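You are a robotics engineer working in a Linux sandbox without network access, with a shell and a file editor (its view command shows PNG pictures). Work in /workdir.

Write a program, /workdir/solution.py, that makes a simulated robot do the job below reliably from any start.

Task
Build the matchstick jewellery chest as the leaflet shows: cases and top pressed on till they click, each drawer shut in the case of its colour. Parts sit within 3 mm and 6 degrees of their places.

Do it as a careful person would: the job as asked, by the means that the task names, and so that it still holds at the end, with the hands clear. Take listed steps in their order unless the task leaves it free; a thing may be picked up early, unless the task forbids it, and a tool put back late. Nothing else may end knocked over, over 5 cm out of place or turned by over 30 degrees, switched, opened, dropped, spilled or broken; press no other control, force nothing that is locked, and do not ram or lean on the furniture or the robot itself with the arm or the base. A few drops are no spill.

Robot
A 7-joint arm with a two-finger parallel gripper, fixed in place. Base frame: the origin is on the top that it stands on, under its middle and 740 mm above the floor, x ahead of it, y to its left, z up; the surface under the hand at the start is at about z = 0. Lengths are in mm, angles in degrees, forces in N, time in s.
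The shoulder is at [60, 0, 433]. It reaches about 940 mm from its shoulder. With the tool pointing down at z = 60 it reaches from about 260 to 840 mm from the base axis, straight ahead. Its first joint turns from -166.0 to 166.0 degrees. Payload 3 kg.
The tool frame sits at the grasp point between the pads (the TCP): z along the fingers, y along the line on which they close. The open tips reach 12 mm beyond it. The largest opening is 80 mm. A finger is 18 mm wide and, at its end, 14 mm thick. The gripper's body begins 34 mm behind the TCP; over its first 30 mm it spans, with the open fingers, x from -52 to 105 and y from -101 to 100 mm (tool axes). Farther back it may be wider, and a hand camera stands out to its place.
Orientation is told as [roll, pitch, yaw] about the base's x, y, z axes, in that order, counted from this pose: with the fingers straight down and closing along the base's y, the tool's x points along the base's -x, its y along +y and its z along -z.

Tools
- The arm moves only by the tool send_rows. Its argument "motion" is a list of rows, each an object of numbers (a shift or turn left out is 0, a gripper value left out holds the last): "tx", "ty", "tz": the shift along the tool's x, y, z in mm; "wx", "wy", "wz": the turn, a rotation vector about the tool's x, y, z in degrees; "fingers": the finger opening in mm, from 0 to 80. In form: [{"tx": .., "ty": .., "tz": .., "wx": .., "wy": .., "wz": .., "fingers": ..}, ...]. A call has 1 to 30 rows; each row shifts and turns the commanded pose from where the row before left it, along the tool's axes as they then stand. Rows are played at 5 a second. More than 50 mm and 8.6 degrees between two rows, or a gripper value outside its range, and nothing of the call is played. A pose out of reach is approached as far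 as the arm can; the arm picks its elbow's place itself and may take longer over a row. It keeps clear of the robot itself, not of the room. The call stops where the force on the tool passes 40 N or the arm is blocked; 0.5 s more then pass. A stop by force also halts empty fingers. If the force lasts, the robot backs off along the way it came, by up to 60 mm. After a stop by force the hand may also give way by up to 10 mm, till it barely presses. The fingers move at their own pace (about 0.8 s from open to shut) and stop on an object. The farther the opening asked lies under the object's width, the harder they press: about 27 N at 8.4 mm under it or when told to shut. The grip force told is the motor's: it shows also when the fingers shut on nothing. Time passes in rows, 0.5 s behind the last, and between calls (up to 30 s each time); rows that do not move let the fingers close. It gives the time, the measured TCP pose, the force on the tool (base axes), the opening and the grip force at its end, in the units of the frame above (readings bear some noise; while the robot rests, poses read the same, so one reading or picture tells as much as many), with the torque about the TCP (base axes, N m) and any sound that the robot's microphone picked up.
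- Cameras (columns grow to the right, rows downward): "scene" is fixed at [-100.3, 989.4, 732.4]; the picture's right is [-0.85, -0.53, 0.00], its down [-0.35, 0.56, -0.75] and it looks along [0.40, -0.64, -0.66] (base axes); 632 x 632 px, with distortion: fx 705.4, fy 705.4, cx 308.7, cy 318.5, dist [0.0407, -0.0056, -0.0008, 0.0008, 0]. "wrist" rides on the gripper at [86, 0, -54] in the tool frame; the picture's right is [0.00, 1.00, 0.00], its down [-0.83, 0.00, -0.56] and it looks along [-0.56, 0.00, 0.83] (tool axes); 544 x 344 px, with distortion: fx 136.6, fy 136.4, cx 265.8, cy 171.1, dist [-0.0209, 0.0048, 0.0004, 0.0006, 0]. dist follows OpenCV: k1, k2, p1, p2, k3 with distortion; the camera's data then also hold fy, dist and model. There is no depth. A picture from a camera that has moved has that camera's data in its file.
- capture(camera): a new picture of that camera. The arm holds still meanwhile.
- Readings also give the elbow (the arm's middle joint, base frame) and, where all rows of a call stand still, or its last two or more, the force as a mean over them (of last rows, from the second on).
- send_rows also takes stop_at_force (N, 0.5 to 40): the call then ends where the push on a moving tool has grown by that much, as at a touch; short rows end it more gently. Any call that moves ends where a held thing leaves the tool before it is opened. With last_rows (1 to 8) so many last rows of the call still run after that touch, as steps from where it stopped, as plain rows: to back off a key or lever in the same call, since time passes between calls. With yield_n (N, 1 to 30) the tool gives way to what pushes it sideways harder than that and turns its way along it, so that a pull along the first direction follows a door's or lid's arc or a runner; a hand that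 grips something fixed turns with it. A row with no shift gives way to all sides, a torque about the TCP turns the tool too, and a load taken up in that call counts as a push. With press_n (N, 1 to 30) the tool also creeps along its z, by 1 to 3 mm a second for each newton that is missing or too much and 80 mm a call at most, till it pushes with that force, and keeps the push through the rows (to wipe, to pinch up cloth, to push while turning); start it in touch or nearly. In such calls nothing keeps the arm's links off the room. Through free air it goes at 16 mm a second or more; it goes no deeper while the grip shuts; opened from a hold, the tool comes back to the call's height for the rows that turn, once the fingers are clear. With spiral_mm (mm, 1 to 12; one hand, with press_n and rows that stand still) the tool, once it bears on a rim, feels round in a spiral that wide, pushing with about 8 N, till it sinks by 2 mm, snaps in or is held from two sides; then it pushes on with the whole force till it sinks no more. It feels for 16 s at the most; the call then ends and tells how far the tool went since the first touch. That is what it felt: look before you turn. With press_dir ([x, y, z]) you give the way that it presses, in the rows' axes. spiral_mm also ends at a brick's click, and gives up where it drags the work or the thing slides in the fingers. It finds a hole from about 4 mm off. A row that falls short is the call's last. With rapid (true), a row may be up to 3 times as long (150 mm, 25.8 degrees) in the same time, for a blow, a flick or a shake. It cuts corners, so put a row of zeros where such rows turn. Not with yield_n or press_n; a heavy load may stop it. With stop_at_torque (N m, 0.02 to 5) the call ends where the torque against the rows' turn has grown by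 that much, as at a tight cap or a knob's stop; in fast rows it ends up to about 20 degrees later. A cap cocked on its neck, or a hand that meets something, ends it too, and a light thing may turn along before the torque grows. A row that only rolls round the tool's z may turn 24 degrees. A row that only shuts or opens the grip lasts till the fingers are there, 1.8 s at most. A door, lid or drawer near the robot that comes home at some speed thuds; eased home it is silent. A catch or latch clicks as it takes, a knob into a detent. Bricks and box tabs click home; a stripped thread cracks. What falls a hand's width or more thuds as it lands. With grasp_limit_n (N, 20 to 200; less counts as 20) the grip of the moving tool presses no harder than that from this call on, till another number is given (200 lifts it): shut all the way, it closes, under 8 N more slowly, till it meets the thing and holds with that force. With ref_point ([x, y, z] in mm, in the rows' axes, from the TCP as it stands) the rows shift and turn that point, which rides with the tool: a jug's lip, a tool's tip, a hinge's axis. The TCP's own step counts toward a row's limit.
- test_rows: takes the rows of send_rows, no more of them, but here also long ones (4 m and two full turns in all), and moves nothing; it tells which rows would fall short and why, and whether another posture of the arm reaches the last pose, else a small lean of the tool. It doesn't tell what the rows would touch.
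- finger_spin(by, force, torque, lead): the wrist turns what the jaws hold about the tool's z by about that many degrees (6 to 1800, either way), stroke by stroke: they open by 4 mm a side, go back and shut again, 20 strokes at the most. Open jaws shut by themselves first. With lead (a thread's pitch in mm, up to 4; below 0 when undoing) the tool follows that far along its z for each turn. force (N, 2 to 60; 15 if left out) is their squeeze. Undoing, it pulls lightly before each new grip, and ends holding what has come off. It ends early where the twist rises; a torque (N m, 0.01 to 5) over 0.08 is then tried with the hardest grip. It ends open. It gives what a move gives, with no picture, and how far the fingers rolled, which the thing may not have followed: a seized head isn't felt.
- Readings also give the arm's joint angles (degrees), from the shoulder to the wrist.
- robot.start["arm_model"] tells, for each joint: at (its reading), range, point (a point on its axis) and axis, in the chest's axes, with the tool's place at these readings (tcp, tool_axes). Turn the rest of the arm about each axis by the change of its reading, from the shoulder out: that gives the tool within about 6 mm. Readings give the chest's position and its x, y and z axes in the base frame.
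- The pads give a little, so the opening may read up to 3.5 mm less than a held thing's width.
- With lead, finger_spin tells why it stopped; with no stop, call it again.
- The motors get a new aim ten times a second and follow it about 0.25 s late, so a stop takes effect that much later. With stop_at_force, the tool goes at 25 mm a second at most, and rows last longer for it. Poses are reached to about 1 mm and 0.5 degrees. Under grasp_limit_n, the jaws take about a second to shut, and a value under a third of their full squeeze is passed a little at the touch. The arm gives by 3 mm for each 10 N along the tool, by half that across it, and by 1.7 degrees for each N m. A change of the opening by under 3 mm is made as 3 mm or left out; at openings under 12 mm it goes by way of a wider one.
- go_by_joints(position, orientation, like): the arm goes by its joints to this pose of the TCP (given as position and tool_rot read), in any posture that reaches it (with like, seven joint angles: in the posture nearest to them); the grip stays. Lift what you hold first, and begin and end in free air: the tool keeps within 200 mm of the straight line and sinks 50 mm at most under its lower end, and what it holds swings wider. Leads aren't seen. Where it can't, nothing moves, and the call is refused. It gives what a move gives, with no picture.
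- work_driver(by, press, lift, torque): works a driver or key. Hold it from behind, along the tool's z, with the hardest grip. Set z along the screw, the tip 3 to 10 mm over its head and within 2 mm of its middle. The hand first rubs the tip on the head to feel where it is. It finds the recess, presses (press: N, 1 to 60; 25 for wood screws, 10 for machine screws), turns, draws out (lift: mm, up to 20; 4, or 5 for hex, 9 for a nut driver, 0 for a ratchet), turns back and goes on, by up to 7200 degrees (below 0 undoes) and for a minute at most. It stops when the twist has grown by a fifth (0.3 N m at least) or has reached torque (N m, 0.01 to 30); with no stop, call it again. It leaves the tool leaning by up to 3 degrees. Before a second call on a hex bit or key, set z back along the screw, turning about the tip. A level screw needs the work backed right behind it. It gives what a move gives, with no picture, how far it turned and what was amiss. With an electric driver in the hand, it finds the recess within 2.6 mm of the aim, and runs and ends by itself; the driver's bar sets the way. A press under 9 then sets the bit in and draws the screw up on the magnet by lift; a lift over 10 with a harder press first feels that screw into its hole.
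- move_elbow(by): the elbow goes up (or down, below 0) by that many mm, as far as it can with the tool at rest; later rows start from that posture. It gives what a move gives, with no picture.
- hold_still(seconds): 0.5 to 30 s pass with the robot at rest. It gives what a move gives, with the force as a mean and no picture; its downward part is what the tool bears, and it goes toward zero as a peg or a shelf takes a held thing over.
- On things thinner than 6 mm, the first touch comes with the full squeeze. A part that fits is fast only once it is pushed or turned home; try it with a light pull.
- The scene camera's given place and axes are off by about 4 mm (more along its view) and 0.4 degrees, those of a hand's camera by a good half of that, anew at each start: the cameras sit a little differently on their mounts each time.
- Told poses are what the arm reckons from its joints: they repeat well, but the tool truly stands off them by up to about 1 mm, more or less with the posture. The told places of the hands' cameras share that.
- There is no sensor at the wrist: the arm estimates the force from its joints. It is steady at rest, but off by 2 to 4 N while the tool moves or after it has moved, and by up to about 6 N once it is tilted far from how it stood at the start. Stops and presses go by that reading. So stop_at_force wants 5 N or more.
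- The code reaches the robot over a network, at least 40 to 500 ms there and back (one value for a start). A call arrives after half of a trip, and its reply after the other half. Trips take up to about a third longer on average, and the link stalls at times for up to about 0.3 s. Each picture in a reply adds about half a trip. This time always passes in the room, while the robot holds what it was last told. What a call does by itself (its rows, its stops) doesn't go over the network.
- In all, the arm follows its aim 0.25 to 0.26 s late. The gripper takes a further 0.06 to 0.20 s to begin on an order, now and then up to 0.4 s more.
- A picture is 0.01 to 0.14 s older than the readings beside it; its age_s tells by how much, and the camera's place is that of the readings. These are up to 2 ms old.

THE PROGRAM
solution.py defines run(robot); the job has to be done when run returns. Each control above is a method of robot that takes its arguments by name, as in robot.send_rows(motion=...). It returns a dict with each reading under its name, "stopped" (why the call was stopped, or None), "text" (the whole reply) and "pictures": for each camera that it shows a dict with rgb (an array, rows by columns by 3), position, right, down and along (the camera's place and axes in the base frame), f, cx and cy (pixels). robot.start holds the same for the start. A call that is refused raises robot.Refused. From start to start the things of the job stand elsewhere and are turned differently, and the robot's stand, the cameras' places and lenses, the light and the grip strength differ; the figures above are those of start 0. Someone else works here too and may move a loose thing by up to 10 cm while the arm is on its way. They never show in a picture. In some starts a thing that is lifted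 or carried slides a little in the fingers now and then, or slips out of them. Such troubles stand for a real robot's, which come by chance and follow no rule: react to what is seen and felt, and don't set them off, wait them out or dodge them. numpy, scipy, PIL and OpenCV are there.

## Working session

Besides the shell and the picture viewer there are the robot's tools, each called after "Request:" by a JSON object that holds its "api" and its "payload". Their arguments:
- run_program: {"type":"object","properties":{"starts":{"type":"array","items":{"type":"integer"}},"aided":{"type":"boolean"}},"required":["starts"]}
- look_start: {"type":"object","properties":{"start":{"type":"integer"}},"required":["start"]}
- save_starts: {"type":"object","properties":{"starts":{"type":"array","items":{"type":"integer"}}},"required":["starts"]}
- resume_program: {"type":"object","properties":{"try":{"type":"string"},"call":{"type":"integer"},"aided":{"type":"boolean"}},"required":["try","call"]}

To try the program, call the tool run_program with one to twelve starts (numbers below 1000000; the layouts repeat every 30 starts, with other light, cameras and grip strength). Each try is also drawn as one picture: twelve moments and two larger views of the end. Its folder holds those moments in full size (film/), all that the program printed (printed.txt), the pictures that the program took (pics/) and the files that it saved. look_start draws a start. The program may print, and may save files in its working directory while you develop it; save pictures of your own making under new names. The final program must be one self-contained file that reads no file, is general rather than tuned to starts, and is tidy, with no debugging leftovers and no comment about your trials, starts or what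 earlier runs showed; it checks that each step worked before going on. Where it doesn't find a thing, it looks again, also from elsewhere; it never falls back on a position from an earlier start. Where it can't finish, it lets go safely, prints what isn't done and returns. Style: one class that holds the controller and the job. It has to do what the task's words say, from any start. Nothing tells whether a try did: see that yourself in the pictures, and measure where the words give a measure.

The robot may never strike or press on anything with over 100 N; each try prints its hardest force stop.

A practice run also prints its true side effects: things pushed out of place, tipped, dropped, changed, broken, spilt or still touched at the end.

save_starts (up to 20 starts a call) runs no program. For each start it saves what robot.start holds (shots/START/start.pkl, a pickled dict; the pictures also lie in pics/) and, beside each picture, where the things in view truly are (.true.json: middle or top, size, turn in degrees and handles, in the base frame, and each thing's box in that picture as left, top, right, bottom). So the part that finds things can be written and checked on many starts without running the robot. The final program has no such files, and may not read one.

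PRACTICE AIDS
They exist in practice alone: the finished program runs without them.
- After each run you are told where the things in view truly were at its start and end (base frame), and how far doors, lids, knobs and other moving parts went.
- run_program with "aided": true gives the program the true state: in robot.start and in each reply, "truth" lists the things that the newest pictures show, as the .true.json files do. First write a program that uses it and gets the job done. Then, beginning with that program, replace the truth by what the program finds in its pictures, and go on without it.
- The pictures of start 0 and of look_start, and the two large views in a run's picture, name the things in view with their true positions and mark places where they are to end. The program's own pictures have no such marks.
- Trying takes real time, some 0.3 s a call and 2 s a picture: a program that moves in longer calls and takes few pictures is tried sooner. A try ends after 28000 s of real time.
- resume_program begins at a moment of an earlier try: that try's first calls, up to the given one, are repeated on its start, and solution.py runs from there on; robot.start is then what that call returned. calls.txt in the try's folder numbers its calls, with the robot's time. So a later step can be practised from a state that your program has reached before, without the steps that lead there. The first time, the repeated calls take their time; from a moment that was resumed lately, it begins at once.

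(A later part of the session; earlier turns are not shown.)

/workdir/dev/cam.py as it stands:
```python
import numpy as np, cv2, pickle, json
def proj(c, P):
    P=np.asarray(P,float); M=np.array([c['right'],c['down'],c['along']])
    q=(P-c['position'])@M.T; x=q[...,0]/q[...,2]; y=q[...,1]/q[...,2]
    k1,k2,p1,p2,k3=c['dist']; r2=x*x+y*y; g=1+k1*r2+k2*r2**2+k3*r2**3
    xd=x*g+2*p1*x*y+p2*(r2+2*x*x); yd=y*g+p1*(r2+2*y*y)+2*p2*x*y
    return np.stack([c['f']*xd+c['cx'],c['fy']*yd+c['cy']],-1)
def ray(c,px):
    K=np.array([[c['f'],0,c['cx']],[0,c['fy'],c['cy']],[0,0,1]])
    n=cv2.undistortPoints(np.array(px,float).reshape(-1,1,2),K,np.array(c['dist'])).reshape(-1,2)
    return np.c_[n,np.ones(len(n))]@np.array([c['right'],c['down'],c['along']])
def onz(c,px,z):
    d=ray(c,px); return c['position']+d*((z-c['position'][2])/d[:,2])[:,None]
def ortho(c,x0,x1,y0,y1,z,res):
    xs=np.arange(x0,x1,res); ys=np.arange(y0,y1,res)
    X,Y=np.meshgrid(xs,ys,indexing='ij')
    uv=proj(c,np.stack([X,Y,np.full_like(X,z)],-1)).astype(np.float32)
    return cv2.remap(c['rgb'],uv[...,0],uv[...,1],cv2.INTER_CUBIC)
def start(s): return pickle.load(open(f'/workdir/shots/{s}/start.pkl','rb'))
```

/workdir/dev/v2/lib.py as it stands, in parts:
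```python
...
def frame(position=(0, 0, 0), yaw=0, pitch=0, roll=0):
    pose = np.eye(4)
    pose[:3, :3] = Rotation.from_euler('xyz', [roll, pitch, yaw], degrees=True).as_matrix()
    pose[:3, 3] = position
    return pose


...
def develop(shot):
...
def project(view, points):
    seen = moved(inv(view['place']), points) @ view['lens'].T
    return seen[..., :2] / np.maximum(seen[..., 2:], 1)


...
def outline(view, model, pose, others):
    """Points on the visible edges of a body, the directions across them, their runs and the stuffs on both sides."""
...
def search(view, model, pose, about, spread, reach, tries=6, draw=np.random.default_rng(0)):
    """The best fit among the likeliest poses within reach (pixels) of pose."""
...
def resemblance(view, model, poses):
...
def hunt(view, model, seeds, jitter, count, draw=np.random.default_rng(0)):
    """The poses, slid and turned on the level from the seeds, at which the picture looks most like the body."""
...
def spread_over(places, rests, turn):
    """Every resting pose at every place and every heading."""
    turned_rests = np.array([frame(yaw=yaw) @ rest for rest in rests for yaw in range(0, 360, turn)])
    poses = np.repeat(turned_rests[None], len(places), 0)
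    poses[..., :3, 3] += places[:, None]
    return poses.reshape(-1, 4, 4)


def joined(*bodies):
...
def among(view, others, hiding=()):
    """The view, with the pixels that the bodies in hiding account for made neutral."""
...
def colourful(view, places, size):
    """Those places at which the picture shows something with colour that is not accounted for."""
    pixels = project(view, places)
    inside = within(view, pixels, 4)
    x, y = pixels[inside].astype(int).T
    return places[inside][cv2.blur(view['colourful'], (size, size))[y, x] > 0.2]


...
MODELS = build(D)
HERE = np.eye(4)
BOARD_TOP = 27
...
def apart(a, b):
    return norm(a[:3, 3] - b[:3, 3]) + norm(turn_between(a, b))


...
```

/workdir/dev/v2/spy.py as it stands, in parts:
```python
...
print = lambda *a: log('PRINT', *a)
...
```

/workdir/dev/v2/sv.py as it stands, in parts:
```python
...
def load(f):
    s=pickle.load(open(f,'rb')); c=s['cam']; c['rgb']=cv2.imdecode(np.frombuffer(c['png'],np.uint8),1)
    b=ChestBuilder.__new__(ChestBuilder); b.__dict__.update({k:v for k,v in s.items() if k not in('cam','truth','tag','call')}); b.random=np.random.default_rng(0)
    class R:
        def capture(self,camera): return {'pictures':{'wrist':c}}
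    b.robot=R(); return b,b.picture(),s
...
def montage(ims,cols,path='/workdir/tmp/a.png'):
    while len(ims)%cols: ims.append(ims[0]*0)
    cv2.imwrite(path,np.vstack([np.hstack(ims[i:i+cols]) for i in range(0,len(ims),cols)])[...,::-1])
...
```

View /workdir/runs/028_start15/film.png

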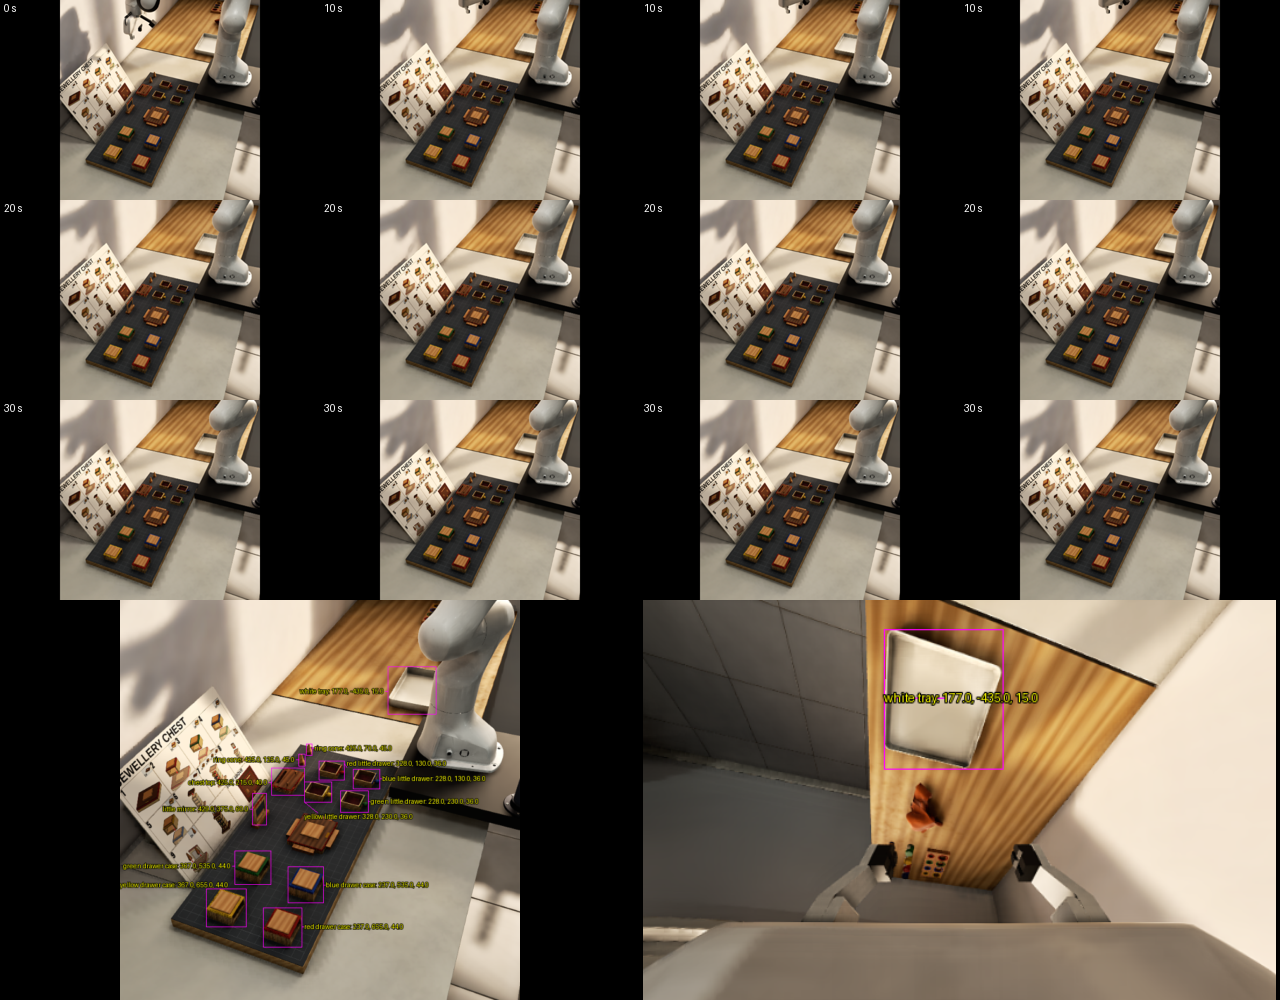

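```bash
cd /workdir; ls shots | tr '\n' ' '; cat dev/v2/t8.py; ls shots/15 shots/15/pics; head -c 600 shots/15/pics/*scene.true.json
```

```text
0 1 10 11 12 13 14 15 16 17 18 19 2 20 21 22 23 24 25 26 27 28 29 3 4 5 6 7 8 9 from t4 import *
from cam import start
I=np.eye(4); whole=joined((M['board'],I),(M['cleats'],I),(M['foot'],I)); M['mirror']=joined((M['mirror'],I),(M['holder'],I))
def covered(v,bodies):
    mask=np.zeros(v['rgb'].shape[:2],np.uint8)
    for m,p in bodies:
        for _,e,_ in m['solids']:
            cv2.fillConvexPoly(mask,cv2.convexHull(np.clip(project(v,moved(p,e[:,0])),-3000,3000).round().astype(np.int32)),1)
    return mask>0
def colourful(v,places,size):
    c=cv2.blur((1-v['likeness'][0])*v['open'],(size,size)); px=project(v,places); ok=within(v,px); x,y=px[ok].astype(int).T
    return places[ok][c[y,x]>0.2]
for st in sorted(RUNS):
  s=load(files(RUNS[st],st)[0]); out=[]
  for camname in sys.argv[1].split(','):
    if camname=='w': v=develop(s['cam']); v['hand']=s['pose']; v['others']=[(hand(s['opening']),s['pose'])]
    else: v=develop(start(st)['pictures']['scene']); v['hand']=v['place']; v['others']=[]
    t=time.time(); p=s['foot']@frame((8,-6,0),.4)
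    f=search(v,whole,p,p,(10,10,3,.3,.3,1),12); board=f['pose']; line='%d %s %s %.2f:'%(st,camname,vec(inv(s['foot'])@board)[:3].round(),f['support'])
    raw=likeness(v['rgb']); known=v['others']+[(M['foot'],board),(M['cleats'],board)]
    for n in [c+' case' for c in COLOURS]+['top']+[c+' drawer' for c in COLOURS[::-1]]+['mirror','left cone','right cone']:
        v['open']=~covered(v,known); v['likeness']=np.where(v['open'],raw,0.3); v['others']=known+[(M['board'],board)]
        g=moved(board,np.mgrid[-115:176:6,-335:336:6,0:1].reshape(3,-1).T); up_=np.array([0,0,M[n]['middle'][2]]); g=colourful(v,g+up_,7)-up_
        r=hunt(v,M[n],spread_over(g,[board-np.pad(board[:,3:]*[[1],[1],[1],[0]],((0,0),(3,0)))],360 if 'cone' in n else 15),(3,6),4)
        if 'case' in n: r=[(0,r[0][1]@frame(yaw=y)) for y in (0,90,180,270)]
        fs=[search(v,M[n],p,p,(3,3,.1,.1,.1,.1 if 'cone' in n else 5),5,1) for sc,p in r]
        rs=resemblance(v,M[n],np.array([f['pose'] for f in fs])); k=np.argmax([a+f['support']+0.03*np.cos(np.radians(heading(f['pose'])-heading(board))) for a,f in zip(rs,fs)]); f=fs[k]
        e=min((vec(inv(inv(s['foot'])@s['loose'][m])@inv(board)@f['pose']) for m in s['loose'] if m==n or 'cone' in n and 'cone' in m),key=norm)
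        known=known+[(M[n],f['pose'])]
        line+=' %.0f/%.0f'%(100*rs[k],100*f['support'])+('' if norm(e[:2])<4 and (abs(e[5])<4 or 'cone' in n) else '(%s %d %d %d)'%(n[0]+n.split()[-1][0],*e[[0,1,5]]))
    print(line,'%.0fs'%(time.time()-t),flush=True)
shots/15:
pics
start.pkl

shots/15/pics:
000_scene.json
000_scene.png
000_scene.true.json
000_wrist.json
000_wrist.png
000_wrist.true.json
{"time_s": 0.0, "things": [{"name": "red little drawer", "centre": [328.0, 130.0, 36.0], "size": [46.0, 66.0, 19.0], "yaw": -90.0, "tilt": 0, "foot_top_z": [27.0, 46.0], "box": [314, 254, 354, 284]}, {"name": "green little drawer", "centre": [228.0, 230.0, 36.0], "size": [46.0, 66.0, 19.0], "yaw": -90.0, "tilt": 0, "foot_top_z": [27.0, 46.0], "box": [348, 301, 392, 335]}, {"name": "blue little drawer", "centre": [228.0, 130.0, 36.0], "size": [46.0, 66.0, 19.0], "yaw": -90.0, "tilt": 0, "foot_top_z": [27.0, 46.0], "box": [368, 267, 410, 298]}, {"name": "yellow little drawer", "centre": [328.0, 
```

View /workdir/tmp/a.png

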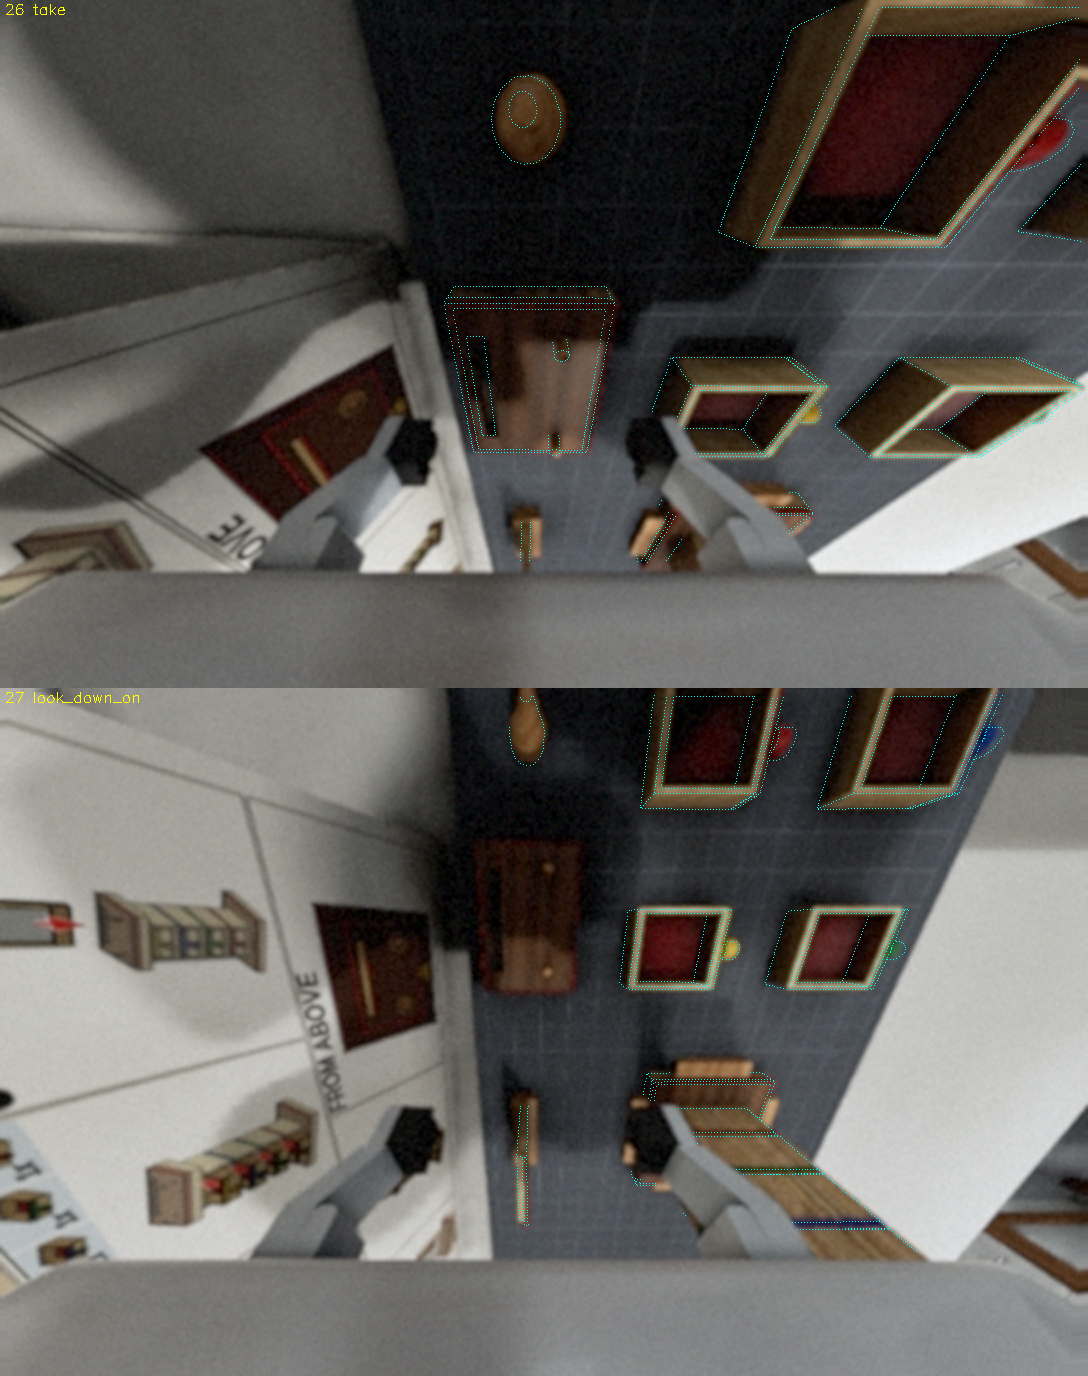

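Request:
{"api": "save_starts", "payload": {"starts": [30,31,32,33,34,35,36,37,38,39,40,41,42,43,44,45,46,47,48,49]}}

```text
shots/30: start.pkl, pics/000_scene.true.json, pics/000_wrist.true.json
shots/31: start.pkl, pics/000_scene.true.json, pics/000_wrist.true.json
shots/32: start.pkl, pics/000_scene.true.json, pics/000_wrist.true.json
shots/33: start.pkl, pics/000_scene.true.json, pics/000_wrist.true.json
shots/34: start.pkl, pics/000_scene.true.json, pics/000_wrist.true.json
shots/35: start.pkl, pics/000_scene.true.json, pics/000_wrist.true.json
shots/36: start.pkl, pics/000_scene.true.json, pics/000_wrist.true.json
shots/37: start.pkl, pics/000_scene.true.json, pics/000_wrist.true.json
shots/38: start.pkl, pics/000_scene.true.json, pics/000_wrist.true.json
shots/39: start.pkl, pics/000_scene.true.json, pics/000_wrist.true.json
shots/40: start.pkl, pics/000_scene.true.json, pics/000_wrist.true.json
shots/41: start.pkl, pics/000_scene.true.json, pics/000_wrist.true.json
shots/42: start.pkl, pics/000_scene.true.json, pics/000_wrist.true.json
shots/43: start.pkl, pics/000_scene.true.json, pics/000_wrist.true.json
shots/44: start.pkl, pics/000_scene.true.json, pics/000_wrist.true.json
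shots/45: start.pkl, pics/000_scene.true.json, pics/000_wrist.true.json
shots/46: start.pkl, pics/000_scene.true.json, pics/000_wrist.true.json
shots/47: start.pkl, pics/000_scene.true.json, pics/000_wrist.true.json
shots/48: start.pkl, pics/000_scene.true.json, pics/000_wrist.true.json
shots/49: start.pkl, pics/000_scene.true.json, pics/000_wrist.true.json
```

Request:
{"api": "save_starts", "payload": {"starts": [50,51,52,53,54,55,56,57,58,59,61,67,69,75,86,91,97,105,135,165]}}

```text
shots/50: start.pkl, pics/000_scene.true.json, pics/000_wrist.true.json
shots/51: start.pkl, pics/000_scene.true.json, pics/000_wrist.true.json
shots/52: start.pkl, pics/000_scene.true.json, pics/000_wrist.true.json
shots/53: start.pkl, pics/000_scene.true.json, pics/000_wrist.true.json
shots/54: start.pkl, pics/000_scene.true.json, pics/000_wrist.true.json
shots/55: start.pkl, pics/000_scene.true.json, pics/000_wrist.true.json
shots/56: start.pkl, pics/000_scene.true.json, pics/000_wrist.true.json
shots/57: start.pkl, pics/000_scene.true.json, pics/000_wrist.true.json
shots/58: start.pkl, pics/000_scene.true.json, pics/000_wrist.true.json
shots/59: start.pkl, pics/000_scene.true.json, pics/000_wrist.true.json
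shots/61: start.pkl, pics/000_scene.true.json, pics/000_wrist.true.json
shots/67: start.pkl, pics/000_scene.true.json, pics/000_wrist.true.json
shots/69: start.pkl, pics/000_scene.true.json, pics/000_wrist.true.json
shots/75: start.pkl, pics/000_scene.true.json, pics/000_wrist.true.json
shots/86: start.pkl, pics/000_scene.true.json, pics/000_wrist.true.json
shots/91: start.pkl, pics/000_scene.true.json, pics/000_wrist.true.json
shots/97: start.pkl, pics/000_scene.true.json, pics/000_wrist.true.json
shots/105: start.pkl, pics/000_scene.true.json, pics/000_wrist.true.json
shots/135: start.pkl, pics/000_scene.true.json, pics/000_wrist.true.json
shots/165: start.pkl, pics/000_scene.true.json, pics/000_wrist.true.json
```

```bash
cd /workdir/dev/v2; cat > tb.py <<'EOF'
import sys,pickle,json,time,os
from lib import *
def one(st):
    s=pickle.load(open('/workdir/shots/%s/start.pkl'%st,'rb'))
    tr=json.load(open('/workdir/shots/%s/pics/000_scene.true.json'%st))['things']+json.load(open('/workdir/shots/%s/pics/000_wrist.true.json'%st))['things']
    f=[t for t in tr if t['name']=='chest foot']
    true=frame((*f[0]['centre'][:2],27),f[0]['yaw']+90) if f else None
    nest = joined((MODELS['cleats'], HERE), (MODELS['foot'], HERE)); whole = joined((nest, HERE), (MODELS['board'], HERE))
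    t=time.time()
    view = among(develop(s['pictures']['scene']), [])
    places = np.mgrid[-900:900:10, -900:900:10, BOARD_TOP:BOARD_TOP + 1].reshape(3, -1).T
    seeds = spread_over(colourful(view, places[norm(places, axis=1) < 900], 15), [HERE], 15)
    h=hunt(view, nest, seeds, 5, 6)
    nests = [search(view, nest, pose, pose, (4, 4, 0, 0, 0, 5), 7, 2)['pose'] for pose in h]
    poses = [pose @ frame(yaw=yaw) for pose in nests for yaw in (0, 90, 180, 270)]
    fits=sorted((search(view, whole, pose, pose, (4, 4, 0, 0, 0, 1.5), 10, 2) for pose in poses), key=score)[::-1]
    line='%s n%d seeds%d '%(st,len(h),len(seeds))
    if true is not None:
        line+='res %.2f '%resemblance(view,nest,true[None])[0]
        line+=' '.join('%.0f/%.2f(%.0f)'%(f['score'],f['support'],apart(f['pose'],true)) for f in fits[:4])
    else: line+='NO FOOT '+' '.join('%.0f/%.2f'%(f['score'],f['support']) for f in fits[:4])
    return line+' %.0fs'%(time.time()-t)
if __name__=='__main__':
    from multiprocessing import Pool
    sts=sys.argv[1:] or sorted(os.listdir('/workdir/shots'),key=int)
    for l in Pool(2).imap(one,sts): print(l,flush=True)
EOF
export OMP_NUM_THREADS=1; timeout 570 python tb.py
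```

```text
0 n6 seeds112320 res 0.73 133/0.45(1) 133/0.45(1) 133/0.45(1) 133/0.45(1) 6s
1 n6 seeds115512 res 0.69 179/0.56(6) 179/0.56(6) 172/0.54(6) 172/0.54(6) 6s
2 n6 seeds96048 res 0.62 145/0.48(5) 145/0.48(5) 145/0.48(5) 145/0.48(5) 6s
3 n6 seeds132552 res 0.64 59/0.35(17) 57/0.34(18) 56/0.33(17) 56/0.33(18) 5s
4 n6 seeds99504 res 0.58 175/0.58(9) 175/0.58(9) 175/0.58(9) 175/0.58(9) 6s
5 n6 seeds131448 res 0.65 145/0.50(8) 145/0.50(8) 145/0.50(8) 145/0.50(8) 6s
6 n6 seeds156096 res 0.57 101/0.41(2) 101/0.41(2) 101/0.41(2) 101/0.41(2) 6s
7 n6 seeds109848 res 0.55 192/0.60(10) 192/0.60(10) 192/0.60(10) 192/0.60(10) 6s
8 n6 seeds97656 res 0.62 114/0.41(9) 114/0.41(9) 114/0.41(9) 113/0.40(9) 6s
9 n6 seeds69168 res 0.56 259/0.71(9) 259/0.71(9) 259/0.71(9) 259/0.71(9) 6s
10 n6 seeds136200 res 0.53 89/0.36(10) 89/0.36(10) 89/0.36(10) 80/0.34(13) 7s
11 n6 seeds108600 res 0.58 124/0.54(13) 124/0.54(13) 124/0.54(13) 124/0.54(13) 5s
12 n6 seeds73656 res 0.67 185/0.60(6) 185/0.60(6) 185/0.60(6) 185/0.60(6) 6s
13 n6 seeds108360 res 0.65 217/0.67(10) 217/0.67(10) 216/0.67(10) 216/0.67(10) 6s
14 n6 seeds108696 res 0.69 150/0.50(6) 150/0.50(6) 150/0.50(6) 149/0.50(6) 6s
15 n6 seeds137376 res 0.48 71/0.33(21) 71/0.33(21) 71/0.33(21) 71/0.33(21) 6s
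16 n6 seeds118464 res 0.56 197/0.61(10) 197/0.61(10) 197/0.61(10) 197/0.61(10) 6s
17 n6 seeds134616 NO FOOT 175/0.57 175/0.57 175/0.57 175/0.57 6s
18 n6 seeds136728 res 0.73 92/0.36(5) 92/0.36(5) 88/0.35(5) 81/0.33(6) 5s
19 n6 seeds135744 res 0.64 173/0.54(6) 173/0.54(6) 173/0.54(6) 61/0.29(185) 5s
20 n6 seeds141168 NO FOOT 165/0.57 165/0.57 165/0.57 165/0.57 5s
21 n6 seeds104568 NO FOOT 208/0.63 208/0.63 208/0.63 207/0.63 5s
22 n6 seeds120672 NO FOOT 201/0.65 201/0.65 201/0.65 201/0.65 5s
23 n6 seeds117384 res 0.62 213/0.65(5) 213/0.65(5) 213/0.65(5) 213/0.65(5) 5s
24 n6 seeds128928 res 0.60 163/0.52(7) 163/0.52(7) 163/0.52(7) 163/0.52(7) 5s
25 n6 seeds106728 NO FOOT 122/0.44 122/0.44 122/0.44 122/0.44 5s
26 n6 seeds111600 res 0.73 210/0.64(4) 210/0.64(4) 210/0.64(4) 210/0.64(4) 5s
27 n6 seeds108744 res 0.71 207/0.63(4) 207/0.63(4) 207/0.63(4) 207/0.63(4) 5s
28 n6 seeds108048 res 0.62 153/0.52(7) 141/0.49(8) 141/0.49(8) 141/0.49(8) 5s
29 n6 seeds104112 res 0.63 117/0.42(10) 117/0.42(10) 117/0.42(10) 117/0.42(10) 5s
30 n6 seeds142920 res 0.72 182/0.55(2) 182/0.55(2) 182/0.55(2) 182/0.55(2) 5s
31 n6 seeds119496 res 0.68 217/0.65(6) 217/0.65(6) 217/0.65(6) 217/0.65(6) 5s
32 n6 seeds136848 NO FOOT 200/0.63 200/0.63 200/0.63 200/0.63 5s
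33 n6 seeds85848 res 0.54 169/0.54(7) 169/0.54(7) 169/0.54(7) 169/0.54(7) 5s
34 n6 seeds133632 res 0.46 73/0.39(30) 73/0.39(30) 73/0.39(30) 18/0.21(26) 4s
35 n6 seeds88416 res 0.77 177/0.57(2) 177/0.57(2) 177/0.57(2) 177/0.57(2) 5s
36 n6 seeds49800 res 0.39 13/0.18(314) 13/0.18(314) 13/0.18(314) 13/0.18(314) 4s
37 n6 seeds125592 res 0.57 158/0.52(6) 158/0.52(6) 158/0.52(6) 158/0.52(6) 5s
38 n6 seeds94296 res 0.54 76/0.34(11) 76/0.34(11) 76/0.34(11) 76/0.34(11) 5s
39 n6 seeds110736 res 0.67 193/0.59(2) 193/0.59(2) 192/0.59(2) 192/0.59(2) 5s
40 n6 seeds64824 res 0.65 159/0.52(9) 159/0.52(9) 159/0.52(9) 159/0.52(9) 5s
41 n6 seeds115752 res 0.75 158/0.53(4) 158/0.53(4) 158/0.53(4) 157/0.53(4) 5s
42 n6 seeds123336 NO FOOT 173/0.55 173/0.55 173/0.55 172/0.55 5s
43 n6 seeds150504 NO FOOT 133/0.57 133/0.57 133/0.57 133/0.57 4s
44 n6 seeds125760 res 0.66 186/0.60(4) 186/0.60(4) 186/0.60(4) 185/0.60(4) 5s
45 n6 seeds104448 res 0.46 67/0.31(20) 67/0.31(20) 67/0.31(20) 67/0.31(20) 5s
46 n6 seeds135288 res 0.57 91/0.36(7) 90/0.35(7) 89/0.35(7) 89/0.35(7) 5s
47 n6 seeds108336 res 0.55 80/0.35(8) 79/0.34(8) 79/0.34(8) 78/0.34(8) 5s
48 n6 seeds106464 res 0.59 96/0.39(12) 96/0.39(12) 95/0.39(12) 95/0.39(12) 5s
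49 n6 seeds112104 NO FOOT 123/0.44 123/0.44 123/0.44 123/0.44 5s
50 n6 seeds87336 res 0.55 215/0.63(7) 215/0.63(7) 215/0.63(7) 215/0.63(7) 5s
51 n6 seeds113496 NO FOOT 191/0.60 191/0.60 191/0.60 191/0.60 5s
52 n6 seeds130776 res 0.56 170/0.54(13) 170/0.54(13) 170/0.54(13) 170/0.54(13) 5s
53 n6 seeds139344 res 0.60 137/0.50(3) 137/0.49(3) 137/0.49(3) 137/0.49(3) 5s
54 n6 seeds100344 res 0.71 156/0.50(3) 156/0.50(3) 156/0.50(3) 44/0.25(182) 5s
55 n6 seeds132144 res 0.52 89/0.34(19) 89/0.34(19) 89/0.34(19) 88/0.35(8) 5s
56 n6 seeds121680 res 0.53 213/0.62(7) 213/0.62(7) 67/0.30(186) 67/0.30(186) 5s
57 n6 seeds132096 res 0.44 94/0.37(10) 94/0.37(10) 93/0.37(13) 93/0.37(13) 5s
58 n6 seeds111912 res 0.59 178/0.58(4) 178/0.58(4) 178/0.58(4) 178/0.58(4) 5s
59 n6 seeds105816 res 0.64 76/0.32(5) 76/0.32(5) 76/0.32(5) 76/0.32(5) 5s
61 n6 seeds109512 res 0.58 127/0.45(8) 127/0.45(8) 127/0.45(8) 126/0.45(8) 5s
67 n6 seeds168312 NO FOOT 208/0.62 208/0.62 208/0.62 208/0.62 5s
69 n6 seeds124080 res 0.64 136/0.46(11) 134/0.46(11) 134/0.46(11) 134/0.46(11) 5s
75 n6 seeds117672 res 0.57 90/0.35(7) 90/0.35(7) 90/0.35(7) 90/0.35(7) 5s
86 n6 seeds125280 NO FOOT 86/0.35 86/0.35 86/0.35 86/0.35 5s
91 n6 seeds102648 res 0.62 181/0.57(7) 181/0.57(7) 180/0.57(7) 180/0.57(7) 5s
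97 n6 seeds145464 res 0.61 189/0.61(3) 188/0.60(3) 188/0.60(3) 188/0.60(3) 5s
105 n6 seeds103320 res 0.44 82/0.36(12) 82/0.36(12) 81/0.36(12) 78/0.35(13) 5s
135 n6 seeds127128 res 0.73 205/0.63(2) 205/0.63(2) 205/0.63(2) 66/0.31(181) 5s
165 n6 seeds101952 res 0.62 146/0.51(7) 146/0.51(7) 146/0.51(7) 146/0.51(7) 5s
```

```bash
cd /workdir/dev/v2; cat > tb2.py <<'EOF'
import sys,pickle,json
from sv import *
ims=[]
for st in sys.argv[1:]:
    s=pickle.load(open('/workdir/shots/%s/start.pkl'%st,'rb'))
    tr=json.load(open('/workdir/shots/%s/pics/000_scene.true.json'%st))['things']+json.load(open('/workdir/shots/%s/pics/000_wrist.true.json'%st))['things']
    f=[t for t in tr if t['name']=='chest foot']
    v=develop(s['pictures']['scene']); im=np.clip(v['rgb'],0,255).astype(np.uint8)
    if f:
        true=frame((*f[0]['centre'][:2],27),f[0]['yaw']+90)
        whole = joined((MODELS['cleats'], HERE), (MODELS['foot'], HERE), (MODELS['board'], HERE))
        for x,y in project(v,outline(v,whole,true,[])[0])[::2]: im[int(y+.5),int(x+.5)]=(0,255,255)
    cv2.putText(im,st,(4,24),0,1,(255,255,0),2); ims.append(im)
montage(ims,2)
EOF
export OMP_NUM_THREADS=1; python tb2.py 36 34 45 3 && echo ok
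```

```text
ok
```

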